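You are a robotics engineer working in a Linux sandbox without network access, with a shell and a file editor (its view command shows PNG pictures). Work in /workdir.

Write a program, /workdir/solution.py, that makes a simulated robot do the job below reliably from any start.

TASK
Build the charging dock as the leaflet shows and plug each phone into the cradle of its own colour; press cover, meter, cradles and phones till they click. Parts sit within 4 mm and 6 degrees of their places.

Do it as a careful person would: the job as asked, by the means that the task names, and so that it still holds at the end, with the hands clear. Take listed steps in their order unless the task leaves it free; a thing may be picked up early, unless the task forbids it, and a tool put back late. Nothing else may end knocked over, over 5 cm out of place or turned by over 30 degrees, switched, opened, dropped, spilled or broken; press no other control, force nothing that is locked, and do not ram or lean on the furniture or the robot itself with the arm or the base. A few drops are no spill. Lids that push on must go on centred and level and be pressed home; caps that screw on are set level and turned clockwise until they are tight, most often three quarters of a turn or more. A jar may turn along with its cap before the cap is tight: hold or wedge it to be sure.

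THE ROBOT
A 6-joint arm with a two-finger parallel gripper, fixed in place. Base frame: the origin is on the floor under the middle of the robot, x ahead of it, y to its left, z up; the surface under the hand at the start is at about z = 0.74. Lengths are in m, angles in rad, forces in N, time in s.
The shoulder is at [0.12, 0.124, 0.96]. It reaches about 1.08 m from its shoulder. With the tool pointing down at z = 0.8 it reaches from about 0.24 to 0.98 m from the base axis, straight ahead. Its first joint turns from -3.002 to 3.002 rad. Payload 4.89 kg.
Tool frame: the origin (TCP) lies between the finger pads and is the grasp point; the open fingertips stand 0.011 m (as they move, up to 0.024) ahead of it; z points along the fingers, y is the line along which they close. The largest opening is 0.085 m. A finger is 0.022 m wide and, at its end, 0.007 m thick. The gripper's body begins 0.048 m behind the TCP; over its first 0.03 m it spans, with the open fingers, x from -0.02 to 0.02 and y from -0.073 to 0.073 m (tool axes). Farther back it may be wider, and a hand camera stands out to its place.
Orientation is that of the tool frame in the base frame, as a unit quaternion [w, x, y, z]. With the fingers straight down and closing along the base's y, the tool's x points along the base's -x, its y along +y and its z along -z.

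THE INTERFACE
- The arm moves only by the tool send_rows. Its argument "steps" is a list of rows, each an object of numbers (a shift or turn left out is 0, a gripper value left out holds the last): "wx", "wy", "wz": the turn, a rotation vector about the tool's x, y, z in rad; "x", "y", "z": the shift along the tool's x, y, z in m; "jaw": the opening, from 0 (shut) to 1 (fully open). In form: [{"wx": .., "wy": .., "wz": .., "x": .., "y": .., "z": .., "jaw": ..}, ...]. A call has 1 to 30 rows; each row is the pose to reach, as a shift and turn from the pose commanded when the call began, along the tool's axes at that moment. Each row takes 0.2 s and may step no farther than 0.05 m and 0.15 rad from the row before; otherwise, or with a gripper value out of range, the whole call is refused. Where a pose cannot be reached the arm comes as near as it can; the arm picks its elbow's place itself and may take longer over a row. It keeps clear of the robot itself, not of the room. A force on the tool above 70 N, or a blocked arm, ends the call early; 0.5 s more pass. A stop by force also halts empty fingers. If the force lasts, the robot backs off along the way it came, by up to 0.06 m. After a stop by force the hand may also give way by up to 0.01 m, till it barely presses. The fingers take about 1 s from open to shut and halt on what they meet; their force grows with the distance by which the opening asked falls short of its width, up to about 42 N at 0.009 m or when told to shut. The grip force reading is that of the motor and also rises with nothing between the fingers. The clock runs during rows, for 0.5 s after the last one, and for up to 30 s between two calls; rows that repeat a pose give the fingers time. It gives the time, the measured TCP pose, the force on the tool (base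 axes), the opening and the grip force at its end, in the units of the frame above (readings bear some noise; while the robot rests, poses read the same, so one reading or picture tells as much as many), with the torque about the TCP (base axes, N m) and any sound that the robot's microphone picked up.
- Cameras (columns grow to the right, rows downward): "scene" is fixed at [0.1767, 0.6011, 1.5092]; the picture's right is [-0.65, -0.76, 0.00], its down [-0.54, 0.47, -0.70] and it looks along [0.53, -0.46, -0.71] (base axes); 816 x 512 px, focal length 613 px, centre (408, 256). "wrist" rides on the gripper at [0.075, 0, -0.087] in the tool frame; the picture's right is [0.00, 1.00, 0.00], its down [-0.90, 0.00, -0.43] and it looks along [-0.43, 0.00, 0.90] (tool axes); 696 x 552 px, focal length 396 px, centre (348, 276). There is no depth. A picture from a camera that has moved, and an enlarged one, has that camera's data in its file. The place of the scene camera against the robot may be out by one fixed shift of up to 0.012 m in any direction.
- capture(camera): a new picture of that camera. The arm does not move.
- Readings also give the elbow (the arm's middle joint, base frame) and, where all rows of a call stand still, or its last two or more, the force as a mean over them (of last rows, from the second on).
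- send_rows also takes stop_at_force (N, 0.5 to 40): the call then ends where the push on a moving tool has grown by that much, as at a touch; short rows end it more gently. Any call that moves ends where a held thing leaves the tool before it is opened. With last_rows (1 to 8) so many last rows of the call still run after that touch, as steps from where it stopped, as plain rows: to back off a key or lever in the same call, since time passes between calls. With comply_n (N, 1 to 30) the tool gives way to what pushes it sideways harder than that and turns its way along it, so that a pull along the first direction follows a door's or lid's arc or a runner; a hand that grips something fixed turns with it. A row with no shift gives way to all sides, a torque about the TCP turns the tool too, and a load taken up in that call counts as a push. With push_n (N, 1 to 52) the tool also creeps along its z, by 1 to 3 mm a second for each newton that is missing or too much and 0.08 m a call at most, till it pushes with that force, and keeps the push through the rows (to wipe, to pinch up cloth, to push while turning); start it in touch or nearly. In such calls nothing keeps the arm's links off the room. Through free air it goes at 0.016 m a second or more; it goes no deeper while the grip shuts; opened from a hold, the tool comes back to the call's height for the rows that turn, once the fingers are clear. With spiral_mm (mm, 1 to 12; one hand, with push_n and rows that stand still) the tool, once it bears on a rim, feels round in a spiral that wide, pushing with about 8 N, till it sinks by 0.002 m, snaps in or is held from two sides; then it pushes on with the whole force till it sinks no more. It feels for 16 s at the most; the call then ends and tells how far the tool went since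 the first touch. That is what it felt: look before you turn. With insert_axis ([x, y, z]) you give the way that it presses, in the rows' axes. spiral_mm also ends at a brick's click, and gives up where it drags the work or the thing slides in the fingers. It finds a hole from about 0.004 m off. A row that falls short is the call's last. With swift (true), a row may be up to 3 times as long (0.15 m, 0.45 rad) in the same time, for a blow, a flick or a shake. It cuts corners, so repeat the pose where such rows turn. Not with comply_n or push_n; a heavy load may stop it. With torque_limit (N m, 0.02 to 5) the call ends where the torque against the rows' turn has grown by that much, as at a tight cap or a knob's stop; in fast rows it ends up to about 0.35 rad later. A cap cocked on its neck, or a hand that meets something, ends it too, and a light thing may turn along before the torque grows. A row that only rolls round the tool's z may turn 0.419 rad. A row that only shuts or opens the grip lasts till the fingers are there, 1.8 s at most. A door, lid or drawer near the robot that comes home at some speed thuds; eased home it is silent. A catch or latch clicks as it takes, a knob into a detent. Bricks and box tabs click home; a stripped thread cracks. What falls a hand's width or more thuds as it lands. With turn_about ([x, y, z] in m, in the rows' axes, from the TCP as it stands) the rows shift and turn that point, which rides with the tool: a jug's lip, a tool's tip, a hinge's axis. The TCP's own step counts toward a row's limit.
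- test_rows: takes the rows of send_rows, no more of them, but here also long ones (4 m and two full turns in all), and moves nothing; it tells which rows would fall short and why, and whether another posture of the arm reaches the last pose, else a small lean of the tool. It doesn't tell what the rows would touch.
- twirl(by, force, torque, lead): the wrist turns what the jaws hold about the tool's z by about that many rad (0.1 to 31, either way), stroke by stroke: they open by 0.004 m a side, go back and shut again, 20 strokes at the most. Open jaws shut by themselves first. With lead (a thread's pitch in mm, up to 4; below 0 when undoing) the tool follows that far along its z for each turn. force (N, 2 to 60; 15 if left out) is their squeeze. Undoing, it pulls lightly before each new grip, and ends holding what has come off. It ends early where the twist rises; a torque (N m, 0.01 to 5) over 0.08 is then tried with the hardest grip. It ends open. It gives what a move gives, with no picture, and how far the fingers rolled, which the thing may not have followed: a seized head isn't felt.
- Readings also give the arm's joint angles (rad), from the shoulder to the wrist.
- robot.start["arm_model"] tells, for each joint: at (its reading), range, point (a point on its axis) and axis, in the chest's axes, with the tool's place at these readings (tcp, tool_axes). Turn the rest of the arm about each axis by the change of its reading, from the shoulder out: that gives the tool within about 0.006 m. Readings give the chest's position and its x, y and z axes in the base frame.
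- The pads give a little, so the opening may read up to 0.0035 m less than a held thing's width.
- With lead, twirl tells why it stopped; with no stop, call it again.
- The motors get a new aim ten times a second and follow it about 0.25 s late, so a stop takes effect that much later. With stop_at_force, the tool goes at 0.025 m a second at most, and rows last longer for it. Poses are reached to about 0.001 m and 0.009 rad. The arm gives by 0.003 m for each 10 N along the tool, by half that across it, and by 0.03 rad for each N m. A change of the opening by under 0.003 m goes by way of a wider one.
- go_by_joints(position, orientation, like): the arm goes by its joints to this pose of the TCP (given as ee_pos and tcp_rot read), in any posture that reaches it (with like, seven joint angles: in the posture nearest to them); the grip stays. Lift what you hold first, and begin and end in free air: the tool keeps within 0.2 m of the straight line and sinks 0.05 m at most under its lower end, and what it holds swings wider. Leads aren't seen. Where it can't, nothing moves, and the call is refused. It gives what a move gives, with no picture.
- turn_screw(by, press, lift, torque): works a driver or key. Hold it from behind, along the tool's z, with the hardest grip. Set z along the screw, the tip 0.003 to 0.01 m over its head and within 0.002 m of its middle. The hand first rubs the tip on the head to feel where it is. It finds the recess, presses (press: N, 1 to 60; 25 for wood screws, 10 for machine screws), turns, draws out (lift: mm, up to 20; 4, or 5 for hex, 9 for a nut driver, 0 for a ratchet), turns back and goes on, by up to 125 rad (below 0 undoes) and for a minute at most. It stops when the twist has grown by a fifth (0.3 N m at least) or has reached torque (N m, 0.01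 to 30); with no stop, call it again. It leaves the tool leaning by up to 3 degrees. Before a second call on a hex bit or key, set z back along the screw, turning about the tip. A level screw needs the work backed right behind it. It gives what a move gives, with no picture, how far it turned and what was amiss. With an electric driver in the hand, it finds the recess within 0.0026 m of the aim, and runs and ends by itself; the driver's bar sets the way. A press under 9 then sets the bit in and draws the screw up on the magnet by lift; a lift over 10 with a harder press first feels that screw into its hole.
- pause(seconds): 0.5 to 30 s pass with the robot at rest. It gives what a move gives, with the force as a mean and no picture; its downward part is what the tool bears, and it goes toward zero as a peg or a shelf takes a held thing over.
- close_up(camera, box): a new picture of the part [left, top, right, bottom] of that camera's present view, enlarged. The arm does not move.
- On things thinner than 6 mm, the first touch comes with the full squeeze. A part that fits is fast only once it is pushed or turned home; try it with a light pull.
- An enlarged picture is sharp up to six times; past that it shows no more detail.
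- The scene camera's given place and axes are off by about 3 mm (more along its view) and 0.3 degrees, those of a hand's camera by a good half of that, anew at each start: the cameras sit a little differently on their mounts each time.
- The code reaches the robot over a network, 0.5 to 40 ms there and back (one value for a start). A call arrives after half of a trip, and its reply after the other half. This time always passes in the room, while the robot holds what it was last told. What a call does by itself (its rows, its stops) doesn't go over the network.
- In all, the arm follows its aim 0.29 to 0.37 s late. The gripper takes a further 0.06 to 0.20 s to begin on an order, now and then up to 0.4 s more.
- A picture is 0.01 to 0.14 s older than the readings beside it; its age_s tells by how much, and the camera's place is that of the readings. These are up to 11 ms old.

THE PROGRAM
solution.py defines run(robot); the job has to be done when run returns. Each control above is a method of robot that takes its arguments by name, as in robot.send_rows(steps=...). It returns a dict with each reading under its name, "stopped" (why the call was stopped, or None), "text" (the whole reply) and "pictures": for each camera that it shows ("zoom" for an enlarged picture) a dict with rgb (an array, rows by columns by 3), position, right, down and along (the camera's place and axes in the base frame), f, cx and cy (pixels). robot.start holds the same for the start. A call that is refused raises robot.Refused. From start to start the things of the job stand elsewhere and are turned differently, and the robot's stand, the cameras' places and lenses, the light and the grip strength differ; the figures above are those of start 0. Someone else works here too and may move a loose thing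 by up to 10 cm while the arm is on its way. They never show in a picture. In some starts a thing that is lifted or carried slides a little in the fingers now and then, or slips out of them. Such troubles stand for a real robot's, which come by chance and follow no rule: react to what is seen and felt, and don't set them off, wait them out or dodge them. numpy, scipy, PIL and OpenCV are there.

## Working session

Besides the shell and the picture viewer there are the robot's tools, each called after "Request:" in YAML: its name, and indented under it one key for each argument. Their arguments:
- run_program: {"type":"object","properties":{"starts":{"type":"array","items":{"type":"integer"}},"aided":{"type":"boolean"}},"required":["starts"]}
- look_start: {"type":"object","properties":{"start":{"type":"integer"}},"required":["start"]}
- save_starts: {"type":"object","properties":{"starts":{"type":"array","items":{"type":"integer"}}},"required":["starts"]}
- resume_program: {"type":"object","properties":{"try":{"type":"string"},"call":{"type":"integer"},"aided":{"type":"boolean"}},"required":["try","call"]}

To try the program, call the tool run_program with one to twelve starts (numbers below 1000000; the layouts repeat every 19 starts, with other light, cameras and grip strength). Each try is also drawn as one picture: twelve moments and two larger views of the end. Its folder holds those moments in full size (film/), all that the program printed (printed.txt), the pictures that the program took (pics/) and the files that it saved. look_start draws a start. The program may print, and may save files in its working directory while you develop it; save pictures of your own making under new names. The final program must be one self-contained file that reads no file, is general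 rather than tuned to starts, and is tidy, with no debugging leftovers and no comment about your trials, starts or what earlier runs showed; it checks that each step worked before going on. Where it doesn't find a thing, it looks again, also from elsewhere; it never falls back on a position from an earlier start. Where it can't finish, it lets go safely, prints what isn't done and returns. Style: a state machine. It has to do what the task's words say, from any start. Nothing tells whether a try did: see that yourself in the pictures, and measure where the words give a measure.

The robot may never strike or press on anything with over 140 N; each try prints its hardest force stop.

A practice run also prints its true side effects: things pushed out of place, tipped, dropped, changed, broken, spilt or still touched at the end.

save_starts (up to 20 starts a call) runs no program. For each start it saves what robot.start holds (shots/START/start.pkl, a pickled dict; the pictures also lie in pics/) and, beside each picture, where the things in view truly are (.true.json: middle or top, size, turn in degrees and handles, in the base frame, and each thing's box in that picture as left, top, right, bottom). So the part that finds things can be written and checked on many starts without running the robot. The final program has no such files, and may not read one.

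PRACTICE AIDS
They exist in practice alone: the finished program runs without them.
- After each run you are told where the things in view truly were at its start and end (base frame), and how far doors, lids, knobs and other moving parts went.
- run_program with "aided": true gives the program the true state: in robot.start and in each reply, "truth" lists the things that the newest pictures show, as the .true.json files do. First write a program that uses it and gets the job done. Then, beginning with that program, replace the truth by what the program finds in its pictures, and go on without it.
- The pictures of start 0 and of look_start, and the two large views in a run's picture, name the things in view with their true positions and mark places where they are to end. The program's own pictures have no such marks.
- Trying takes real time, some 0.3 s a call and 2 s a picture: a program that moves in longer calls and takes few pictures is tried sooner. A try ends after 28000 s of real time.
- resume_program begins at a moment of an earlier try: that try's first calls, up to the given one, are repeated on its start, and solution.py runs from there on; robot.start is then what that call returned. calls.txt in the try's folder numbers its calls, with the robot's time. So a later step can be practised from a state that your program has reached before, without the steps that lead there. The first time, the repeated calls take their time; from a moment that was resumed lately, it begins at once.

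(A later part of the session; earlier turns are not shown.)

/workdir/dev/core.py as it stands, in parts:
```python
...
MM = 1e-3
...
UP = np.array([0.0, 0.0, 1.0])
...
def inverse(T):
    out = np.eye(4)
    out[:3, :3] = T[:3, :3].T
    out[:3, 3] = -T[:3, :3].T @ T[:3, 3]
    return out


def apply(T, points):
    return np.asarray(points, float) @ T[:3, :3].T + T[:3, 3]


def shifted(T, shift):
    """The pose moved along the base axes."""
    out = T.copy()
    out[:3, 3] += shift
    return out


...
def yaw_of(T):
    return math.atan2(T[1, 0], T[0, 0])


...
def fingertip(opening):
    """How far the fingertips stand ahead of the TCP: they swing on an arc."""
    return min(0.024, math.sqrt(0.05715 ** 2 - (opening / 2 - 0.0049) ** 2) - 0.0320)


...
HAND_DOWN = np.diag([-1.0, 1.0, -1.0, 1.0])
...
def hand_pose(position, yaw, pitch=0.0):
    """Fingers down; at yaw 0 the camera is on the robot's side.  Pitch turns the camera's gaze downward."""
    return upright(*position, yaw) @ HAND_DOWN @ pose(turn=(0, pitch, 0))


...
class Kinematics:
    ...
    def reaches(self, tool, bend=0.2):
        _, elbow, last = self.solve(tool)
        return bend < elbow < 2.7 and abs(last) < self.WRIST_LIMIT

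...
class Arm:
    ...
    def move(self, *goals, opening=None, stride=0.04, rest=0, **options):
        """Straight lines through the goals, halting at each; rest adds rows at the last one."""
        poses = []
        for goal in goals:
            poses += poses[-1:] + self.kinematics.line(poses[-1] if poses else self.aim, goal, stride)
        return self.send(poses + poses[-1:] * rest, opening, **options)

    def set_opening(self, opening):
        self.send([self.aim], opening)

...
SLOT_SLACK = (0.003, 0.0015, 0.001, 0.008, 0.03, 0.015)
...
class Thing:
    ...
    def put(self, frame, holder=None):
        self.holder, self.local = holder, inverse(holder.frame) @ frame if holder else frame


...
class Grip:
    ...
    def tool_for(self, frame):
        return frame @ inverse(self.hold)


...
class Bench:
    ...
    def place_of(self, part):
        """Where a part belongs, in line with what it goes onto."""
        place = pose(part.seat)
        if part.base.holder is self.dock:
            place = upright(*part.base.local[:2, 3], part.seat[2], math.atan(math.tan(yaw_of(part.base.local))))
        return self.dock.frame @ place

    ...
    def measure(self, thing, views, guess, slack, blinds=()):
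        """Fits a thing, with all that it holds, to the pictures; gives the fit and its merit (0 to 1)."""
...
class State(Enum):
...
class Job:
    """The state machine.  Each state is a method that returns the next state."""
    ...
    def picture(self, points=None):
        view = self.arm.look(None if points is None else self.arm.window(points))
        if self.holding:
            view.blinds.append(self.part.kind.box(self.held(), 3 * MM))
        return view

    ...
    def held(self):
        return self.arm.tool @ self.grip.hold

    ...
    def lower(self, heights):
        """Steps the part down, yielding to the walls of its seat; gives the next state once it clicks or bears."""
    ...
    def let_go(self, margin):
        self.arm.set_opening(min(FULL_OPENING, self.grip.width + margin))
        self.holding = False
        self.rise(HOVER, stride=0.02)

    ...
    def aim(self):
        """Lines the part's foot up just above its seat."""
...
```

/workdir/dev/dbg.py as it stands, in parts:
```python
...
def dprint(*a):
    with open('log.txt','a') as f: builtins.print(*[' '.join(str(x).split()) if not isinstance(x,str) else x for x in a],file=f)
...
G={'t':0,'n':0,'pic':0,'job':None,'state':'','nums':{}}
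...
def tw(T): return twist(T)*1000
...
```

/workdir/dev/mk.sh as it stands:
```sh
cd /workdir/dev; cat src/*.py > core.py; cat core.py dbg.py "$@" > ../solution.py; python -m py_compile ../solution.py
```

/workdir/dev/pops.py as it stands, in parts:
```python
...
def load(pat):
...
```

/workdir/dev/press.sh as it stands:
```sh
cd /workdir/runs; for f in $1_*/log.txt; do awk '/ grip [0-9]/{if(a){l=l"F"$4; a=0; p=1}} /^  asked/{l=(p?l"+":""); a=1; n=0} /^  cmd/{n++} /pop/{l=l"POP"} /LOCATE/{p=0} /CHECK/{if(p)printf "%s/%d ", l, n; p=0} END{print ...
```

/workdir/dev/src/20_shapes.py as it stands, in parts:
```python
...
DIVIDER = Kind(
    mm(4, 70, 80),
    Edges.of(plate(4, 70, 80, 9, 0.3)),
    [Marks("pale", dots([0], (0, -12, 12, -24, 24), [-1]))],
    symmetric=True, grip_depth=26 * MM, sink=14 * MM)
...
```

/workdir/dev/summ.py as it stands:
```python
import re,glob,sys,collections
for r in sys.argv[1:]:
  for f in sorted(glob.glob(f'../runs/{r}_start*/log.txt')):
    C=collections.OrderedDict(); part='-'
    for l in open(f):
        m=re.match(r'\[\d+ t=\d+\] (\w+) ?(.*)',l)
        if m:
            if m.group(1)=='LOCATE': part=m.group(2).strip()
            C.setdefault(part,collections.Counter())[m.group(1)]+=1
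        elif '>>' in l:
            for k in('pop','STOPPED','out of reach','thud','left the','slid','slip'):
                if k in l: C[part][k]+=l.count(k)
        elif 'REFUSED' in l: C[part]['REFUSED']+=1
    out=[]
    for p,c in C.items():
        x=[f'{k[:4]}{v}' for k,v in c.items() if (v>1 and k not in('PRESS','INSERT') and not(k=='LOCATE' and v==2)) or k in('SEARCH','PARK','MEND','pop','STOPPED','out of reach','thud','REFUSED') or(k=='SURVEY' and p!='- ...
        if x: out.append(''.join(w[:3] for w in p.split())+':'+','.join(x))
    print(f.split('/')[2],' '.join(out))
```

Request:
run_program:
  starts: [71,75,76,77,78,79,80,81,82,83]
  aided: true

```text
start 71: the program ran to its end; ended at 633 s after 461 calls; force stops 0; side effects: none; picture: runs/024_start71/film.png
truly, at the start (base frame, m): dock base middle [0.64, 0.195, 0.753], turned -90.0 degrees; power module middle [0.482, 0.202, 0.754], turned -161.0 degrees; divider middle [0.506, -0.126, 0.786], turned -1.0 degrees; divider middle [0.542, -0.126, 0.786], turned -1.0 degrees; divider middle [0.573, -0.127, 0.786], turned -1.0 degrees; divider middle [0.602, -0.128, 0.786], turned -1.0 degrees; divider middle [0.634, -0.129, 0.787], turned -1.0 degrees; divider middle [0.666, -0.129, 0.787], turned -1.0 degrees; module cover middle [0.764, -0.003, 0.756], turned -58.0 degrees; current meter middle [0.499, 0.097, 0.748], turned 48.0 degrees; red cradle middle [0.8, 0.2, 0.756], turned -86.0 degrees; red mended phone middle [0.616, 0.497, 0.821], turned 163.0 degrees; yellow cradle middle [0.82, 0.124, 0.756], turned 51.0 degrees; yellow mended phone middle [0.693, 0.474, 0.822], turned 163.0 degrees; green cradle middle [0.562, 0.385, 0.756], turned -91.0 degrees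; green mended phone middle [0.54, 0.52, 0.821], turned 163.0 degrees
truly, at the end (base frame, m): dock base middle [0.639, 0.195, 0.753], turned -90.0 degrees; divider middle [0.64, 0.125, 0.79], turned -89.0 degrees; divider middle [0.639, 0.167, 0.79], turned 90.0 degrees; divider middle [0.639, 0.206, 0.79], turned 90.0 degrees; divider middle [0.639, 0.251, 0.79], turned 90.0 degrees; divider middle [0.639, 0.293, 0.79], turned 90.0 degrees; divider middle [0.639, 0.335, 0.79], turned 90.0 degrees; module cover middle [0.639, 0.077, 0.778], turned -90.0 degrees; current meter middle [0.639, 0.077, 0.794], turned -90.0 degrees; red cradle middle [0.639, 0.314, 0.772], turned -90.0 degrees; red mended phone middle [0.639, 0.314, 0.84], turned -90.0 degrees; yellow cradle middle [0.639, 0.272, 0.772], turned 90.0 degrees; yellow mended phone middle [0.639, 0.272, 0.84], turned -90.0 degrees; green cradle middle [0.639, 0.23, 0.772], turned -90.0 degrees; green mended phone middle [0.639, 0.23, 0.84], turned -91.0 degrees; blue cradle middle [0.639, 0.188, 0.772], turned -90.0 degrees
The dock is built and the phones are plugged in.

start 75: the program ran to its end; ended at 648 s after 462 calls; force stops 0; side effects: none; picture: runs/024_start75/film.png
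truly, at the start (base frame, m): dock base middle [0.54, 0.195, 0.753], turned -90.0 degrees; power module middle [0.706, 0.065, 0.756], turned -179.0 degrees; divider middle [0.461, -0.027, 0.787], turned 2.0 degrees; divider middle [0.496, -0.026, 0.787], turned 2.0 degrees; divider middle [0.528, -0.025, 0.787], turned 2.0 degrees; divider middle [0.56, -0.024, 0.787], turned 2.0 degrees; divider middle [0.589, -0.023, 0.787], turned 2.0 degrees; divider middle [0.621, -0.022, 0.787], turned 2.0 degrees; module cover middle [0.632, -0.184, 0.755], turned -43.0 degrees; current meter middle [0.725, -0.096, 0.75], turned -66.0 degrees; red cradle middle [0.716, 0.265, 0.756], turned 135.0 degrees; red mended phone middle [0.583, 0.502, 0.822], turned -174.0 degrees; yellow cradle middle [0.362, 0.388, 0.754], turned 16.0 degrees; yellow mended phone middle [0.662, 0.51, 0.822], turned -174.0 degrees; green cradle middle [0.723, 0.181, 0.756], turned -91.0 degrees; green mended phone middle [0.503, 0.494, 0.822], turned -174.0 degrees
truly, at the end (base frame, m): dock base middle [0.539, 0.195, 0.753], turned -90.0 degrees; divider middle [0.539, 0.126, 0.79], turned -90.0 degrees; divider middle [0.539, 0.168, 0.79], turned 90.0 degrees; divider middle [0.539, 0.212, 0.79], turned 90.0 degrees; divider middle [0.539, 0.251, 0.79], turned 90.0 degrees; divider middle [0.539, 0.293, 0.79], turned 90.0 degrees; divider middle [0.539, 0.336, 0.79], turned 90.0 degrees; module cover middle [0.539, 0.077, 0.778], turned -90.0 degrees; current meter middle [0.539, 0.077, 0.794], turned -90.0 degrees; red cradle middle [0.539, 0.314, 0.772], turned 90.0 degrees; red mended phone middle [0.539, 0.314, 0.84], turned -90.0 degrees; yellow cradle middle [0.539, 0.272, 0.772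], turned -90.0 degrees; yellow mended phone middle [0.539, 0.272, 0.84], turned -90.0 degrees; green cradle middle [0.539, 0.23, 0.772], turned -90.0 degrees; green mended phone middle [0.539, 0.23, 0.84], turned -89.0 degrees; blue cradle middle [0.539, 0.188, 0.772], turned -90.0 degrees
The dock is built and the phones are plugged in.

start 76: the program ran to its end; ended at 749 s after 506 calls; force stops 0; side effects: none; picture: runs/024_start76/film.png
truly, at the start (base frame, m): dock base middle [0.571, 0.254, 0.752], turned 174.0 degrees; power module middle [0.802, 0.115, 0.756], turned 114.0 degrees; divider middle [0.635, -0.101, 0.787], turned -21.0 degrees; divider middle [0.667, -0.113, 0.787], turned -21.0 degrees; divider middle [0.697, -0.124, 0.787], turned -21.0 degrees; divider middle [0.727, -0.136, 0.787], turned -21.0 degrees; divider middle [0.755, -0.146, 0.787], turned -21.0 degrees; divider middle [0.784, -0.158, 0.787], turned -21.0 degrees; module cover middle [0.676, 0.079, 0.756], turned 67.0 degrees; current meter middle [0.798, 0.002, 0.75], turned 19.0 degrees; red cradle middle [0.543, 0.099, 0.754], turned -103.0 degrees; red mended phone middle [0.764, 0.488, 0.822], turned 179.0 degrees; yellow cradle middle [0.799, 0.398, 0.756], turned -93.0 degrees; yellow mended phone middle [0.844, 0.487, 0.822], turned 179.0 degrees; green cradle middle [0.877, -0.012, 0.756], turned -130.0 degrees; green mended phone middle [0.684, 0.489, 0.822], turned 179.0 degrees
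truly, at the end (base frame, m): dock base middle [0.57, 0.253, 0.752], turned 174.0 degrees; divider middle [0.709, 0.239, 0.79], turned -6.0 degrees; divider middle [0.664, 0.244, 0.79], turned -6.0 degrees; divider middle [0.623, 0.248, 0.789], turned -6.0 degrees; divider middle [0.584, 0.252, 0.789], turned -5.0 degrees; divider middle [0.539, 0.257, 0.789], turned -6.0 degrees; divider middle [0.498, 0.261, 0.789], turned -6.0 degrees; module cover middle [0.452, 0.265, 0.776], turned 174.0 degrees; current meter middle [0.452, 0.265, 0.792], turned 174.0 degrees; red cradle middle [0.688, 0.241, 0.772], turned -6.0 degrees; red mended phone middle [0.688, 0.241, 0.84], turned 174.0 degrees; yellow cradle middle [0.646, 0.246, 0.772], turned -6.0 degrees; yellow mended phone middle [0.646, 0.246, 0.84], turned 174.0 degrees; green cradle middle [0.605, 0.25, 0.771], turned -6.0 degrees; green mended phone middle [0.604, 0.25, 0.84], turned 174.0 degrees; blue cradle middle [0.563, 0.254, 0.771], turned 174.0 degrees
The dock is built and the phones are plugged in.

start 77: the program ran to its end; ended at 640 s after 453 calls; force stops 0; side effects: none; picture: runs/024_start77/film.png
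truly, at the start (base frame, m): dock base middle [0.64, 0.195, 0.753], turned -90.0 degrees; power module middle [0.78, 0.121, 0.756], turned 23.0 degrees; divider middle [0.565, -0.12, 0.787], turned 4.0 degrees; divider middle [0.6, -0.118, 0.787], turned 4.0 degrees; divider middle [0.632, -0.116, 0.787], turned 4.0 degrees; divider middle [0.664, -0.114, 0.787], turned 4.0 degrees; divider middle [0.693, -0.112, 0.787], turned 4.0 degrees; divider middle [0.725, -0.11, 0.787], turned 4.0 degrees; module cover middle [0.577, -0.023, 0.756], turned -87.0 degrees; current meter middle [0.649, -0.003, 0.75], turned 169.0 degrees; red cradle middle [0.816, 0.331, 0.756], turned -5.0 degrees; red mended phone middle [0.621, 0.499, 0.821], turned 178.0 degrees; yellow cradle middle [0.507, 0.397, 0.754], turned 126.0 degrees; yellow mended phone middle [0.701, 0.497, 0.822], turned 178.0 degrees; green cradle middle [0.423, 0.184, 0.754], turned -172.0 degrees; green mended phone middle [0.541, 0.501, 0.821], turned 178.0 degrees
truly, at the end (base frame, m): dock base middle [0.639, 0.195, 0.753], turned -90.0 degrees; divider middle [0.639, 0.125, 0.79], turned -90.0 degrees; divider middle [0.639, 0.169, 0.79], turned 90.0 degrees; divider middle [0.639, 0.209, 0.79], turned 90.0 degrees; divider middle [0.639, 0.253, 0.79], turned 90.0 degrees; divider middle [0.639, 0.296, 0.79], turned 90.0 degrees; divider middle [0.639, 0.338, 0.79], turned 90.0 degrees; module cover middle [0.639, 0.077, 0.778], turned -90.0 degrees; current meter middle [0.639, 0.077, 0.794], turned -90.0 degrees; red cradle middle [0.639, 0.314, 0.772], turned -90.0 degrees; red mended phone middle [0.639, 0.314, 0.84], turned -90.0 degrees; yellow cradle middle [0.639, 0.272, 0.772], turned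 90.0 degrees; yellow mended phone middle [0.639, 0.272, 0.84], turned -90.0 degrees; green cradle middle [0.639, 0.23, 0.772], turned -90.0 degrees; green mended phone middle [0.639, 0.23, 0.84], turned -90.0 degrees; blue cradle middle [0.639, 0.188, 0.772], turned -90.0 degrees
The dock is built and the phones are plugged in.

start 78: the program ran to its end; ended at 673 s after 461 calls; force stops 0; side effects: none; picture: runs/024_start78/film.png
truly, at the start (base frame, m): dock base middle [0.457, 0.2, 0.752], turned 5.0 degrees; power module middle [0.72, -0.09, 0.755], turned 177.0 degrees; divider middle [0.451, -0.068, 0.786], turned 35.0 degrees; divider middle [0.48, -0.048, 0.786], turned 35.0 degrees; divider middle [0.506, -0.029, 0.786], turned 35.0 degrees; divider middle [0.529, -0.012, 0.787], turned 35.0 degrees; divider middle [0.555, 0.006, 0.787], turned 35.0 degrees; divider middle [0.581, 0.025, 0.787], turned 35.0 degrees; module cover middle [0.72, 0.151, 0.756], turned -61.0 degrees; current meter middle [0.632, 0.313, 0.75], turned 95.0 degrees; red cradle middle [0.719, 0.304, 0.756], turned 166.0 degrees; red mended phone middle [0.568, 0.601, 0.822], turned 165.0 degrees; yellow cradle middle [0.516, 0.384, 0.756], turned 177.0 degrees; yellow mended phone middle [0.646, 0.581, 0.822], turned 165.0 degrees; green cradle middle [0.828, 0.051, 0.754], turned 111.0 degrees; green mended phone middle [0.491, 0.621, 0.822], turned 165.0 degrees
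truly, at the end (base frame, m): dock base middle [0.456, 0.2, 0.752], turned 5.0 degrees; divider middle [0.525, 0.206, 0.79], turned 5.0 degrees; divider middle [0.483, 0.203, 0.789], turned 5.0 degrees; divider middle [0.439, 0.199, 0.789], turned 5.0 degrees; divider middle [0.397, 0.195, 0.789], turned 5.0 degrees; divider middle [0.356, 0.19, 0.788], turned 5.0 degrees; divider middle [0.317, 0.187, 0.788], turned 6.0 degrees; module cover middle [0.574, 0.211, 0.778], turned 5.0 degrees; current meter middle [0.574, 0.211, 0.794], turned 5.0 degrees; red cradle middle [0.338, 0.189, 0.77], turned -175.0 degrees; red mended phone middle [0.337, 0.189, 0.838], turned 5.0 degrees; yellow cradle middle [0.38, 0.193, 0.771], turned -175.0 degrees; yellow mended phone middle [0.379, 0.193, 0.839], turned 5.0 degrees; green cradle middle [0.421, 0.197, 0.771], turned -175.0 degrees; green mended phone middle [0.421, 0.197, 0.839], turned 5.0 degrees; blue cradle middle [0.463, 0.201, 0.771], turned 5.0 degrees
The dock is built and the phones are plugged in.

start 79: the program ran to its end; ended at 711 s after 482 calls; force stops 0; side effects: none; picture: runs/024_start79/film.png
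truly, at the start (base frame, m): dock base middle [0.663, -0.353, 0.753], turned -91.0 degrees; power module middle [0.817, -0.433, 0.756], turned -14.0 degrees; divider middle [0.523, -0.718, 0.786], turned 9.0 degrees; divider middle [0.558, -0.712, 0.786], turned 9.0 degrees; divider middle [0.59, -0.707, 0.786], turned 9.0 degrees; divider middle [0.618, -0.703, 0.787], turned 9.0 degrees; divider middle [0.65, -0.698, 0.787], turned 9.0 degrees; divider middle [0.681, -0.693, 0.787], turned 9.0 degrees; module cover middle [0.5, -0.474, 0.754], turned 32.0 degrees; current meter middle [0.709, -0.569, 0.75], turned -1.0 degrees; red cradle middle [0.52, -0.248, 0.754], turned -163.0 degrees; red mended phone middle [0.68, -0.125, 0.822], turned 177.0 degrees; yellow cradle middle [0.506, -0.093, 0.754], turned 43.0 degrees; yellow mended phone middle [0.76, -0.129, 0.822], turned 177.0 degrees; green cradle middle [0.597, -0.583, 0.756], turned -86.0 degrees; green mended phone middle [0.6, -0.122, 0.822], turned 177.0 degrees
truly, at the end (base frame, m): dock base middle [0.662, -0.353, 0.753], turned -91.0 degrees; divider middle [0.664, -0.214, 0.79], turned -91.0 degrees; divider middle [0.664, -0.254, 0.79], turned -91.0 degrees; divider middle [0.664, -0.294, 0.79], turned -91.0 degrees; divider middle [0.663, -0.341, 0.79], turned -91.0 degrees; divider middle [0.662, -0.381, 0.79], turned -91.0 degrees; divider middle [0.661, -0.42, 0.79], turned -91.0 degrees; module cover middle [0.661, -0.471, 0.778], turned -91.0 degrees; current meter middle [0.661, -0.471, 0.794], turned -91.0 degrees; red cradle middle [0.664, -0.234, 0.772], turned -91.0 degrees; red mended phone middle [0.664, -0.234, 0.84], turned -91.0 degrees; yellow cradle middle [0.664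, -0.276, 0.772], turned 89.0 degrees; yellow mended phone middle [0.664, -0.276, 0.84], turned -91.0 degrees; green cradle middle [0.663, -0.318, 0.772], turned -91.0 degrees; green mended phone middle [0.663, -0.318, 0.84], turned -91.0 degrees; blue cradle middle [0.662, -0.36, 0.772], turned 89.0 degrees
The dock is built and the phones are plugged in.

start 80: the program ran to its end; ended at 738 s after 486 calls; force stops 0; side effects: none; picture: runs/024_start80/film.png
truly, at the start (base frame, m): dock base middle [0.649, 0.269, 0.752], turned 13.0 degrees; power module middle [0.903, 0.512, 0.756], turned 67.0 degrees; divider middle [0.554, -0.09, 0.785], turned 19.0 degrees; divider middle [0.588, -0.078, 0.785], turned 19.0 degrees; divider middle [0.618, -0.068, 0.786], turned 19.0 degrees; divider middle [0.645, -0.059, 0.786], turned 19.0 degrees; divider middle [0.675, -0.048, 0.787], turned 19.0 degrees; divider middle [0.706, -0.038, 0.787], turned 19.0 degrees; module cover middle [0.861, 0.058, 0.756], turned 152.0 degrees; current meter middle [0.696, 0.102, 0.75], turned -161.0 degrees; red cradle middle [0.91, 0.186, 0.756], turned -10.0 degrees; red mended phone middle [0.692, 0.449, 0.821], turned 175.0 degrees; yellow cradle middle [0.857, 0.601, 0.756], turned -88.0 degrees; yellow mended phone middle [0.772, 0.441, 0.822], turned 175.0 degrees; green cradle middle [0.875, -0.068, 0.756], turned -155.0 degrees; green mended phone middle [0.613, 0.456, 0.821], turned 175.0 degrees
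truly, at the end (base frame, m): dock base middle [0.648, 0.27, 0.752], turned 13.0 degrees; divider middle [0.714, 0.284, 0.789], turned 13.0 degrees; divider middle [0.673, 0.275, 0.789], turned 13.0 degrees; divider middle [0.634, 0.266, 0.789], turned 12.0 degrees; divider middle [0.593, 0.257, 0.789], turned 12.0 degrees; divider middle [0.55, 0.247, 0.788], turned 13.0 degrees; divider middle [0.511, 0.239, 0.788], turned 12.0 degrees; module cover middle [0.763, 0.295, 0.778], turned 12.0 degrees; current meter middle [0.763, 0.295, 0.794], turned 12.0 degrees; red cradle middle [0.532, 0.244, 0.77], turned 13.0 degrees; red mended phone middle [0.532, 0.244, 0.838], turned 13.0 degrees; yellow cradle middle [0.573, 0.253, 0.771], turned -168.0 degrees; yellow mended phone middle [0.572, 0.253, 0.839], turned 12.0 degrees; green cradle middle [0.614, 0.262, 0.771], turned -168.0 degrees; green mended phone middle [0.613, 0.262, 0.839], turned 12.0 degrees; blue cradle middle [0.655, 0.271, 0.771], turned -168.0 degrees
The dock is built and the phones are plugged in.

start 81: the program ran to its end; ended at 660 s after 458 calls; force stops 0; side effects: none; picture: runs/024_start81/film.png
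truly, at the start (base frame, m): dock base middle [0.59, 0.095, 0.753], turned -90.0 degrees; power module middle [0.715, 0.031, 0.756], turned -101.0 degrees; divider middle [0.596, -0.213, 0.787], turned 22.0 degrees; divider middle [0.628, -0.2, 0.787], turned 22.0 degrees; divider middle [0.658, -0.189, 0.787], turned 22.0 degrees; divider middle [0.688, -0.177, 0.787], turned 22.0 degrees; divider middle [0.715, -0.166, 0.787], turned 22.0 degrees; divider middle [0.745, -0.154, 0.787], turned 22.0 degrees; module cover middle [0.758, -0.043, 0.756], turned 111.0 degrees; current meter middle [0.789, 0.177, 0.75], turned -30.0 degrees; red cradle middle [0.392, 0.157, 0.754], turned 47.0 degrees; red mended phone middle [0.581, 0.375, 0.821], turned 171.0 degrees; yellow cradle middle [0.758, 0.417, 0.756], turned -76.0 degrees; yellow mended phone middle [0.66, 0.363, 0.822], turned 171.0 degrees; green cradle middle [0.705, 0.145, 0.756], turned 24.0 degrees; green mended phone middle [0.502, 0.387, 0.821], turned 171.0 degrees
truly, at the end (base frame, m): dock base middle [0.59, 0.095, 0.753], turned -90.0 degrees; divider middle [0.59, 0.023, 0.79], turned -90.0 degrees; divider middle [0.59, 0.068, 0.79], turned -90.0 degrees; divider middle [0.59, 0.109, 0.79], turned -90.0 degrees; divider middle [0.59, 0.148, 0.79], turned 90.0 degrees; divider middle [0.59, 0.193, 0.79], turned 90.0 degrees; divider middle [0.59, 0.235, 0.79], turned 90.0 degrees; module cover middle [0.59, -0.023, 0.778], turned -90.0 degrees; current meter middle [0.59, -0.023, 0.794], turned -90.0 degrees; red cradle middle [0.589, 0.214, 0.772], turned 90.0 degrees; red mended phone middle [0.589, 0.214, 0.84], turned -90.0 degrees; yellow cradle middle [0.589, 0.172, 0.772],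 turned -90.0 degrees; yellow mended phone middle [0.589, 0.172, 0.84], turned -90.0 degrees; green cradle middle [0.59, 0.13, 0.772], turned 90.0 degrees; green mended phone middle [0.59, 0.13, 0.84], turned -90.0 degrees; blue cradle middle [0.59, 0.088, 0.772], turned -90.0 degrees
The dock is built and the phones are plugged in.

start 82: the program ran to its end; ended at 683 s after 479 calls; force stops 0; side effects: none; picture: runs/024_start82/film.png
truly, at the start (base frame, m): dock base middle [0.69, 0.195, 0.753], turned -90.0 degrees; power module middle [0.527, 0.16, 0.754], turned -98.0 degrees; divider middle [0.636, -0.045, 0.787], turned -16.0 degrees; divider middle [0.67, -0.055, 0.787], turned -16.0 degrees; divider middle [0.701, -0.063, 0.787], turned -16.0 degrees; divider middle [0.731, -0.072, 0.787], turned -16.0 degrees; divider middle [0.759, -0.08, 0.787], turned -16.0 degrees; divider middle [0.79, -0.088, 0.787], turned -16.0 degrees; module cover middle [0.889, -0.096, 0.756], turned 114.0 degrees; current meter middle [0.823, -0.216, 0.748], turned 5.0 degrees; red cradle middle [0.873, 0.082, 0.756], turned -15.0 degrees; red mended phone middle [0.638, 0.437, 0.821], turned -179.0 degrees; yellow cradle middle [0.871, 0.289, 0.756], turned -66.0 degrees; yellow mended phone middle [0.718, 0.438, 0.822], turned -179.0 degrees; green cradle middle [0.531, 0.254, 0.754], turned -47.0 degrees; green mended phone middle [0.558, 0.436, 0.821], turned -179.0 degrees
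truly, at the end (base frame, m): dock base middle [0.689, 0.195, 0.753], turned -90.0 degrees; divider middle [0.689, 0.335, 0.79], turned 90.0 degrees; divider middle [0.689, 0.293, 0.79], turned 90.0 degrees; divider middle [0.689, 0.248, 0.79], turned 90.0 degrees; divider middle [0.689, 0.21, 0.79], turned 90.0 degrees; divider middle [0.689, 0.17, 0.79], turned 90.0 degrees; divider middle [0.69, 0.122, 0.79], turned -90.0 degrees; module cover middle [0.689, 0.077, 0.778], turned -90.0 degrees; current meter middle [0.689, 0.077, 0.794], turned -90.0 degrees; red cradle middle [0.689, 0.314, 0.772], turned -90.0 degrees; red mended phone middle [0.689, 0.314, 0.84], turned -90.0 degrees; yellow cradle middle [0.689, 0.272, 0.772], turned -90.0 degrees; yellow mended phone middle [0.689, 0.272, 0.84], turned -90.0 degrees; green cradle middle [0.689, 0.23, 0.772], turned -90.0 degrees; green mended phone middle [0.689, 0.23, 0.84], turned -90.0 degrees; blue cradle middle [0.689, 0.188, 0.772], turned -90.0 degrees
The dock is built and the phones are plugged in.

start 83: the program ran to its end; ended at 735 s after 465 calls; force stops 0; side effects: none; picture: runs/024_start83/film.png
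truly, at the start (base frame, m): dock base middle [0.627, 0.133, 0.753], turned 66.0 degrees; power module middle [0.82, 0.18, 0.756], turned -89.0 degrees; divider middle [0.649, -0.139, 0.787], turned -3.0 degrees; divider middle [0.684, -0.141, 0.787], turned -3.0 degrees; divider middle [0.716, -0.142, 0.787], turned -3.0 degrees; divider middle [0.748, -0.144, 0.787], turned -3.0 degrees; divider middle [0.777, -0.145, 0.787], turned -3.0 degrees; divider middle [0.809, -0.147, 0.787], turned -3.0 degrees; module cover middle [0.835, 0.076, 0.756], turned -61.0 degrees; current meter middle [0.434, -0.008, 0.748], turned -95.0 degrees; red cradle middle [0.811, 0.262, 0.756], turned -77.0 degrees; red mended phone middle [0.633, 0.455, 0.821], turned 167.0 degrees; yellow cradle middle [0.789, 0.391, 0.756], turned 160.0 degrees; yellow mended phone middle [0.711, 0.436, 0.822], turned 167.0 degrees; green cradle middle [0.699, 0.345, 0.756], turned 95.0 degrees; green mended phone middle [0.555, 0.473, 0.821], turned 167.0 degrees
truly, at the end (base frame, m): dock base middle [0.626, 0.133, 0.753], turned 66.0 degrees; divider middle [0.57, 0.008, 0.79], turned 66.0 degrees; divider middle [0.588, 0.046, 0.79], turned 66.0 degrees; divider middle [0.603, 0.083, 0.79], turned 66.0 degrees; divider middle [0.62, 0.121, 0.79], turned 66.0 degrees; divider middle [0.638, 0.159, 0.79], turned 66.0 degrees; divider middle [0.654, 0.197, 0.79], turned 66.0 degrees; module cover middle [0.674, 0.241, 0.778], turned 66.0 degrees; current meter middle [0.674, 0.241, 0.794], turned 66.0 degrees; red cradle middle [0.578, 0.025, 0.772], turned -114.0 degrees; red mended phone middle [0.578, 0.025, 0.84], turned 66.0 degrees; yellow cradle middle [0.595, 0.063, 0.772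], turned 66.0 degrees; yellow mended phone middle [0.595, 0.063, 0.84], turned 66.0 degrees; green cradle middle [0.612, 0.101, 0.772], turned 66.0 degrees; green mended phone middle [0.612, 0.101, 0.84], turned 66.0 degrees; blue cradle middle [0.629, 0.14, 0.772], turned 66.0 degrees
The dock is built and the phones are plugged in.
```

```bash
cd /workdir/dev; python summ.py 024; sh press.sh 024; python - <<'E'
from pops import load
import collections
R=load('024'); C=collections.Counter((r['var'],r['pop']) for r in R); print(C)
print(collections.Counter((r['n'],r['pop']) for r in R))
for r in R:
    if r['pop']: print(r['run'],r['part'],r['var'],r['F'],r['n'],r['a'],r['b'],sep=' | ')
E
```

```text
024_start71 redpho:pop1,MEND1
024_start75 grecra:GRAS2,CARR2,STOP1,left2,SEAR1
024_start76 met:pop1,MEND1 blucra:SEAR1 yelcra:GRAS2,PARK1,STOP1 purpho:pop1,MEND1 blupho:pop1,MEND1 yelpho:pop1,MEND1 redpho:CARR2,ALIG2,SEAR1
024_start77 blupho:pop1,MEND1 yelpho:pop1,MEND1 redpho:pop1,MEND1
024_start78 
024_start79 powmod:GRAS2,STOP1,left2 cov:SEAR1 redpho:GRAS2,STOP1,left2
024_start80 met:pop1,MEND1 purpho:pop1,MEND1 blupho:pop1,MEND1 redpho:pop1,MEND1
024_start81 blupho:pop1,MEND1
024_start82 blucra:LOCA3,GRAS2,SEAR1 purpho:pop1,MEND1
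024_start83 redpho:CARR2,ALIG2,SEAR1
F9.9/1 F5.8/6 F5.8/6 F5.4/5 F5.0/4 F5.1POP/4 71/
F5.0/4 F4.6/4 F7.7/4 F4.3/5 F5.0/4 F4.4/4 75/
F2.8POP/1 F6.1POP/1 F5.0POP/2 F6.3/1 F2.2+F7.2POP/1 F5.0/1 76/
F15.9/2 F5.8/1 F3.6POP/1 F5.7/1 F5.6POP/1 F3.6POP/1 77/
F5.5/3 F4.3/6 F4.6/6 F4.4/6 F4.4/6 F4.0/6 78/
F3.7/3 F5.1/6 F5.5/6 F5.8/5 F5.5/6 F5.9/6 79/
F3.7POP/2 F15.8POP/1 F4.6POP/1 F4.4/1 F5.5/6 F7.6POP/1 80/
F6.0/4 F5.4/5 F5.6POP/6 F5.3/6 F4.9/3 F5.3/4 81/
F4.9/4 F4.5POP/4 F4.7/5 F4.5/5 F3.9/5 82/
F3.1/2 F7.5/1 F7.1/1 F5.2/1 F7.7/1 F5.3/1 83/
Counter({('frozen', 0): 20, ('slow', 0): 17, ('slow', 1): 8, ('frozen', 1): 3})
Counter({(6, 0): 13, (1, 0): 10, (5, 0): 7, (1, 1): 7, (4, 0): 6, (4, 1): 2, (2, 1): 1, (6, 1): 1, (3, 0): 1})
024_start71 | red | frozen | 5.1 | 4 | [-0.   0.1  1.  -0.2  0.4  1.5 -5.   0.  -2.  -0.  -0.3  1.6] | [-0.   0.1 -0.  -0.3  0.   0.8 -5.   0.  -2.   0.1 -0.9  1.6]
024_start76 | pur | slow | 6.1 | 1 | [-2.  -1.7  4.5  0.1 -0.4  2.8  8.   2.  -2.  -1.3  1.8 -1.3] | [-2.4 -1.   3.   0.1 -1.1  2.2 -1.  -2.  -2.  -0.7 -0.6  2.7]
024_start76 | blu | slow | 5.0 | 2 | [-2.9 -0.2  3.  -1.1  1.   3.1  1.   0.  -2.  -0.3  0.7  2.2] | [-2.9 -0.1  2.  -1.1  0.2  1.8  1.  -2.  -2.   1.   0.1  2.9]
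024_start77 | blu | slow | 3.6 | 1 | [-0.6 -0.5  4.5  0.2  0.3  5.   3.  -3.  -5.  -0.3  0.2 -1.7] | [-0.6 -0.5  3.  -0.1  0.3  4.6  4.  -1.  -3.   0.8 -0.2  2.9]
024_start77 | yel | slow | 5.6 | 1 | [-0.5  0.4  4.5 -0.1 -0.1  5.3  1.   2.   0.   0.1  0.2 -1.8] | [-0.5  0.4  3.  -0.3  0.4  4.6  4.   2.   0.   1.3 -0.5  2.6]
024_start77 | red | frozen | 3.6 | 1 | [-0.1 -0.   4.5 -0.1  0.1  4.3  5.   3.  -3.  -0.4 -0.1 -1.7] | [-0.1 -0.   3.   0.3  0.2  3.7  5.   3.  -6.   1.2 -0.2  2.6]
024_start80 | pur | slow | 15.8 | 1 | [-1.1  1.   4.5  0.3  0.8  4.2 -2.  -3.  -1.   0.9 -0.3 -1.5] | [-0.9  1.   3.   0.3  1.3  3.7  2.  -1.  -1.  -0.6 -1.4  2.8]
024_start80 | blu | frozen | 4.6 | 1 | [ 0.3  2.2  4.5  0.8  0.7  4.8 -6.  -1.   0.   0.3 -1.3 -1. ] | [ 0.3  1.7  3.   0.8  1.5  4.1  0.  -2.   2.   0.3 -1.   3. ]
024_start80 | red | slow | 7.6 | 1 | [-0.9 -0.6  4.5  0.5 -0.7  4.   2.  -3.  -1.  -0.4  0.1 -1.6] | [-0.9 -0.6  3.   0.5 -0.7  3.3  1.  -5.  -1.   0.7  0.5  1.7]
024_start81 | blu | slow | 5.6 | 6 | [ 1.3  0.6 -1.   0.8  0.1 -0.3 -5.   2.  -1.  -0.  -0.1  1.3] | [ 1.3  0.6 -2.   0.1 -0.8 -1.2 -4.   0.  -1.   0.1 -1.5  2.8]
024_start82 | pur | slow | 4.5 | 4 | [ 0.2 -1.   1.   1.4 -0.7  2.   2.  -3.   5.  -0.1  0.5  1.6] | [ 0.2 -1.   0.   1.4 -1.   1.1 -1.  -3.   5.  -0.1  1.9  2.8]
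```

```bash
cd /workdir/dev; python - <<'E'
from pops import load
import numpy as np
R=load('02[234]')
for p in (0,1):
    print(p,np.sort([r['b'][-1] for r in R if r['pop']==p]))
E
grep -A22 "LOCATE blue phone" ../runs/024_start77/log.txt | cut -c1-150 | tail -16;  grep -A45 "LOCATE blue phone" ../runs/024_start77/log.txt | cut -c1-150 | tail -23; grep -A36 "LOCATE blue phone" ../runs/024_start78/log.txt | cut -c1-150 | tail -18
```

```text
0 [-0.1  0.1  0.3  0.5  0.5  0.6  1.1  1.1  1.1  1.2  1.3  1.3  1.4  1.4  1.4  1.5  1.6  1.6  1.7  1.7  1.8  1.8  1.8  1.8  1.9  1.9  2.   2.   2.   2.   2.   2.   2.   2.   2.1  2.1  2.2  2.2  2.3
  2.3  2.3  2.4  2.4  2.4  2.5  2.5  2.5  2.5  2.5  2.5  2.6  2.6  2.7  2.7  2.7  2.8  2.8  2.8  2.8  2.8  2.9  2.9  2.9  2.9  2.9  2.9  3.   3.   3.   3.   3.1  3.1  3.1  3.2  3.2  3.3  3.3  3.4
  3.4  3.5  3.5  3.8  3.9  3.9  3.9  4.2  4.2  4.7  4.8  4.8  4.9  5.   5.3  5.4  5.7  5.8]
1 [-0.9 -0.4  0.  -0.   0.3  1.5  1.6  1.7  1.7  1.8  1.8  2.3  2.4  2.6  2.6  2.7  2.8  2.8  2.8  2.9  2.9  2.9  3.   3.   3.   3.4  3.6  4.   4.1  5.2  7.5]
[351 t=502] ALIGN 
  fit m098 d= dock [ 0. -0.1 -0. 0.3 -0.1 -2. ] merit 0.74 sup 0.90 seen 0.19
  fit m099 d= blue phone [ 1.4 -0.3 0.3 8.5 15.4 -2.7] merit 0.68 sup 0.86 seen 0.61
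  fit m100 d= blue phone [ 1.4 -0.4 0.3 8.9 15.5 -3.9] merit 0.67 sup 0.86 seen 0.61
[356 t=504] AIM 
  cmd [-0. -0. 23.] is [ 0.2 0.7 23.7] [ 6 0 -5] F [-0.4 0.1 -2.3]
[357 t=506] INSERT 
  cmd [-0.1 -0.5 16.5] is [-0.3 0.4 17. ] [ 4 4 -5] F [-0.6 -0.4 -1.6]
  cmd [-0.2 -0.5 12.5] is [-0.4 0.7 13.1] [ 6 6 -5] F [-1. 0.4 -1.5]
  cmd [-0.5 -0.5 8.5] is [-0.1 -0. 9. ] [ 1 -1 -3] F [-0.9 -0.2 -1.6]
  cmd [-0.6 -0.5 4.5] is [0.2 0.3 5. ] [ 3 -3 -5] F [-0.3 0.2 -1.7]
[361 t=511] PRESS slow
  asked 70.6
  grip 72.1 F 3.6 [ 0.3 -0.3 -0.1]
  >> 363 ['heard: snap, pop']
  cmd [-0.6 -0.5 3. ] is [-0.1 0.3 4.6] [ 4 -1 -3] F [ 0.8 -0.2 2.9]
[365 t=516] CHECK 
  fit m101 d= dock [-0.1 -0. 0. 0.1 0. 1.5] merit 0.64 sup 0.76 seen 0.19
  fit m102 d= blue phone [ 1.9 0.1 0.5 -0.8 11.1 5.1] merit 0.71 sup 0.83 seen 0.46
[366 t=516] MEND 
  at [553.3 188.3 857.3] [ 0.5 -1. 0.1]
  at [577.1 188.4 808.8] [-0.1 0.2 -0.1]
  at [579.5 188.4 805.2] [ 0. 0. -0.6]
  at [579.8 187.8 804.4] [-1.4 -0.5 1.2]
  >> 371 ['heard: snap']
  at [579.8 188. 803.9] [-3.2 -1.9 2.8]
  at [554.1 188.6 858.1] [-0.5 1. 0.1]
[372 t=528] LOCATE green phone
  fit m103 d= green phone [ 1.1 -0.4 0. 1.4 4.6 -1.7] merit 0.67 sup 0.78 seen 0.46
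  fit m104 d= green phone [-1.1 0.4 0. -1.4 -4.6 -1.7] merit 0.12 sup 0.78 seen 0.46
  grip w 72 yaw -2 roll 0.01 pitch -0.01 at [540.7 500.9 895.3]
[374 t=531] GRASP 
  grip 71.9 F 41.4 [0. 0.1 0.3]
[378 t=538] CARRY 
[379 t=542] ALIGN 
  fit m105 d= dock [ 0.2 -0.1 0. -0.2 0. -0.1] merit 0.63 sup 0.74 seen 0.19
  fit m106 d= green phone [0.5 0.4 0.2 0.5 4.4 1.3] merit 0.67 sup 0.95 seen 0.61
  fit m107 d= green phone [0.6 0.5 0.3 0.4 4.5 1.8] merit 0.67 sup 0.95 seen 0.61
[384 t=544] AIM 
[369 t=534] PRESS slow
  asked 70.3
  grip 71.9 F 4.6 [-0.1 0. -0.3]
  cmd [-0.6 -0.2 3. ] is [-0. 0.2 3.2] [ 1 -3 -3] F [ 0. 0.1 -0.2]
  cmd [-0.6 -0.2 2. ] is [-0.1 -0. 2.4] [ 1 -3 -3] F [ 0.2 -0.4 -0.1]
  cmd [-0.6 -0.2 1. ] is [0.3 0.1 0.7] [ 1 -5 -3] F [0.1 0.3 0.1]
  cmd [-0.6 -0.2 0. ] is [ 0.4 -0.5 0.3] [ 1 -5 -3] F [ 0.1 0.2 -0.3]
  cmd [-0.6 -0.2 -1. ] is [ 0.5 -0.5 0. ] [ 1 -5 -3] F [0. 0.2 1.9]
  >> 376 ['heard: snap']
  cmd [-0.6 -0.2 -2. ] is [-0.1 -0.1 -1.1] [ 3 -5 -3] F [1.1 0.9 1.3]
[378 t=546] CHECK 
  fit m099 d= dock [-0.1 -0. 0. -0.1 0.2 0. ] merit 0.58 sup 0.67 seen 0.25
  fit m100 d= blue phone [ -0. -0.2 -0.4 0.8 -10.4 0.1] merit 0.78 sup 0.91 seen 0.47
[379 t=546] LOCATE green phone
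  fit m101 d= green phone [-0.5 -0.6 -0.7 2.5 -7.6 -1.5] merit 0.85 sup 0.98 seen 0.46
  fit m102 d= green phone [ 0.5 0.6 -0.7 -2.5 7.6 -1.5] merit 0.16 sup 0.98 seen 0.46
  grip w 72 yaw 165 roll -0.00 pitch -0.01 at [491.6 620.5 896.1]
[381 t=552] GRASP 
```

```bash
cd /workdir/runs; for f in 024_*/log.txt; do awk '/LOCATE/{ph=($0~/phone/)} /PRESS/{on=ph; l=""} /^  cmd/{n=split($0,a," "); v=a[n]; if(v=="]")v=a[n-1]; gsub(/[\]\[]/,"",v); if(on)l=l" "v; else last=v} /^  grip [0-9]/{if(on){n=split($0,a," "); v=a[n]; if(v=="]")v=a[n-1]; gsub(/[\]\[]/,"",v); l=l" (w"$2" g"$4" F"v")"} else if(ph) full=$4} /heard/{if(on) l=l (($0~/pop/)?" POP":" snap")} /CHECK/{if(on)print substr(FILENAME,10,2), full, last, l; on=0}' $f; done
```

```text
71 35.4 -2.  (w72.2 g5.8 F-0.7) 0.1 0.1 0.1 -0.2 2.3 snap 3.1
71 36.2 -1.7  (w71.9 g5.8 F-0.6) -0.1 0.1 0. 0.8 2.2 snap 2.9
71 36.5 -1.4  (w72.2 g5.4 F-0.4) -0.1 0. -0.1 2.2 snap 2.9
71 36.1 -1.5  (w72.0 g5.0 F-0.7) -0.2 0.5 2. snap 3.
71 35.9 -1.6  (w71.9 g5.1 F-0.7) 0. -0.2 1.6 POP 1.6
75 20.6 -1.5  (w71.8 g4.6 F-1.4) -2. -0.8 2. snap 2.8
75 20.8 -1.7  (w71.8 g7.7 F-1.6) -1.8 -1. 2.1 snap 3.3
75 20.9 -1.6  (w72.1 g4.3 F-1.9) -1.8 -1.8 -0.4 2.3 snap 3.8
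75 20.4 -1.8  (w71.9 g5.0 F-1.5) -2. -0.8 2.2 snap 3.
75 20.5 -1.7  (w72.3 g4.4 F-1.5) -1.5 -1.1 2.1 snap 2.8
76 43.8 -1.3  (w71.9 g6.1 F-0.2) POP 2.7
76 43.9 -1.4  (w72.0 g5.0 F-0.6) 2.2 POP 2.9
76 44.0 -1.7  (w72.0 g6.3 F-0.3) snap 2.1
76 43.3 0.  (w72.4 g2.2 F0.5) 1.8 2.3 2.1 2.3 2.1 1.5 1.7 2.1 (w72.4 g41.7 F1.4) (w72.4 g7.2 F2.1) snap 2.3 POP
76 43.7 -1.9  (w72.0 g5.0 F-0.1) snap 2.3
77 40.6 -1.6  (w72.1 g5.8 F0.) snap 2.7
77 40.8 -1.7  (w72.1 g3.6 F-0.1) POP 2.9
77 41.4 -1.1  (w71.9 g5.7 F-0.5) snap 2.
77 41.7 -1.8  (w72.0 g5.6 F-0.1) POP 2.6
77 41.9 -1.7  (w72.1 g3.6 F-0.3) snap 2.6 POP
78 30.6 -1.5  (w71.8 g4.3 F-0.2) 0.1 0.1 -0.1 0.1 1.8 snap 1.7
78 30.9 -1.7  (w71.9 g4.6 F-0.3) -0.2 -0.1 0.1 -0.3 1.9 snap 1.3
78 30.2 -1.4  (w71.8 g4.4 F-0.2) -0.1 -0.1 -0.1 0.1 1.8 snap 1.1
78 30.3 -1.9  (w71.8 g4.4 F-0.2) -0. 0.1 0.2 0.1 2. snap 2.5
78 30.1 -1.9  (w72.2 g4.0 F-1.6) -1.6 -2. -1.6 -1.1 2.4 snap 3.
79 36.0 -1.5  (w72.1 g5.1 F-0.5) 0.1 -0.2 0. 1.1 2.2 snap 2.5
79 35.1 -1.6  (w72.2 g5.5 F-0.7) -0.2 0.2 -0. 0.3 1.9 snap 3.1
79 35.1 -1.8  (w72.0 g5.8 F-0.6) -0.2 0.2 0.1 1.6 snap 1.2
79 35.3 -1.6  (w72.0 g5.5 F-0.7) -0.1 -0.1 0.1 1.5 2.3 snap 2.9
79 35.5 -1.8  (w71.8 g5.9 F-0.5) 0.1 0.1 -0. 1.7 2.2 snap 3.3
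80 38.1 -1.5  (w72.1 g15.8 F-0.1) POP 2.8
80 37.4 -1.  (w72.1 g4.6 F0.3) POP 3.
80 38.2 -1.6  (w71.9 g4.4 F-0.1) snap 2.5
80 38.5 -1.6  (w71.9 g5.5 F-0.7) -0.1 0.1 0.2 -0.1 2.1 snap 2.9
80 37.7 -1.6  (w71.9 g7.6 F-0.) POP 1.7
81 22.4 -1.3  (w71.9 g5.4 F-1.5) -1.9 -1.7 -1.1 2.1 snap 2.8
81 22.6 -2.  (w71.9 g5.6 F-1.6) -1.8 -1.9 -1.6 -1.8 1.3 POP 2.8
81 22.5 -1.8  (w72.1 g5.3 F-1.8) -1.8 -1.6 -1. -0.7 1.9 snap 3.2
81 22.8 -2.  (w71.9 g4.9 F-1.7) -1.3 2. snap 1.4
81 23.3 -1.9  (w72.1 g5.3 F-1.7) -1.6 -0.5 2.1 snap 2.7
82 29.2 -1.8  (w71.8 g4.5 F-0.4) 0.1 0.1 1.6 POP 2.8
82 29.2 -1.7  (w72.2 g4.7 F-1.8) -1.6 -1.6 -0.4 1.6 snap 1.7
82 29.9 -1.6  (w72.1 g4.5 F-1.8) -1.9 -1.5 0.9 2.7 snap 3.4
82 29.3 -1.8  (w71.8 g3.9 F-1.6) -1.9 -1.8 -0.8 1.8 snap 3.
83 38.3 -1.4  (w71.9 g7.5 F0.1) snap 2.5
83 37.4 -1.5  snap (w72.0 g7.1 F-0.4) 4.8
83 38.2 -1.2  (w72.3 g5.2 F-0.1) snap 2.6
83 38.0 -1.4  (w72.1 g7.7 F0.1) snap 2.9
83 38.6 -1.6  (w71.9 g5.3 F-0.2) snap 2.2
```

```bash
cd /workdir/dev; cat > exp10.py <<'E'
_choose=Job.choose
def _xc(s):
    if s.holding: return State.CARRY
    part=next((p for p in s.bench.parts if p not in s.done and p.kind is not DIVIDER),None)
    if part is not s.part: s.part,s.visits=part,Counter()
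    if part is None: return State.FINISH
    return State.LOCATE if part.known else State.SURVEY
Job.choose=_xc
def _xp(s):
    arm,part,bench=s.arm,s.part,s.bench; G['state']='PRESS'
    dprint('[%d t=%.0f] PRESS'%(G['n']-1,G['t']),'poke')
    if not part.base.kind.clicks: return s.lower(np.arange(1,-20,-1.5)*MM) or State.ALIGN
    pops=arm.sounds['pop']
    for h in np.arange(3,0,-1.0)*MM:
        r=s.lower([h])
        if r: dprint('  RESULT early',part.name,arm.sounds['pop']-pops); return r
        if arm.force[2]-s.weight>1: break
    before=inverse(bench.place_of(part))@s.held()
    s.let_go(0.008)
    place=bench.place_of(part); part.put(place,bench.dock)
    fit,m=bench.measure(part,[s.picture()],place,SLOT_SLACK); lean=tw(inverse(place)@fit.frame)
    turn=np.round(yaw_of(inverse(place)@arm.aim@HAND_DOWN)/(math.pi/2))*math.pi/2
    tool=place@hand_pose((0,0,fingertip(0)),turn)
    if not arm.kinematics.reaches(shifted(tool,UP*0.02)): tool=s.grip.tool_for(place); tool=shifted(tool,place[:3,3]-apply(tool,(0,0,fingertip(0))))
    arm.move(shifted(tool,UP*0.02),opening=0); arm.set_opening(0)
    arm.move(shifted(tool,UP*0.005),rest=2); F=[]
    for h in np.arange(3,-9,-1.0)*MM:
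        arm.move(shifted(tool,UP*h),rest=2); F.append(arm.force@place[:3,:3])
        if arm.sounds['snap']>s.snaps or arm.force[2]>12: break
    p1=arm.sounds['pop']-pops
    arm.move(shifted(arm.aim,UP*0.04),stride=0.02)
    dprint('  RESULT poke',part.name,'snap',arm.sounds['snap']-s.snaps,'pop',p1,arm.sounds['pop']-pops,'held',tw(before)[[0,1,4]],'free',lean[[0,1,4]],'F',np.array(F)[:,2],F[-1][:2])
    arm.set_opening(0.08)
    return State.CHECK
Job.press=_xp
E
sh mk.sh exp10.py
```

```text
(no output)
```

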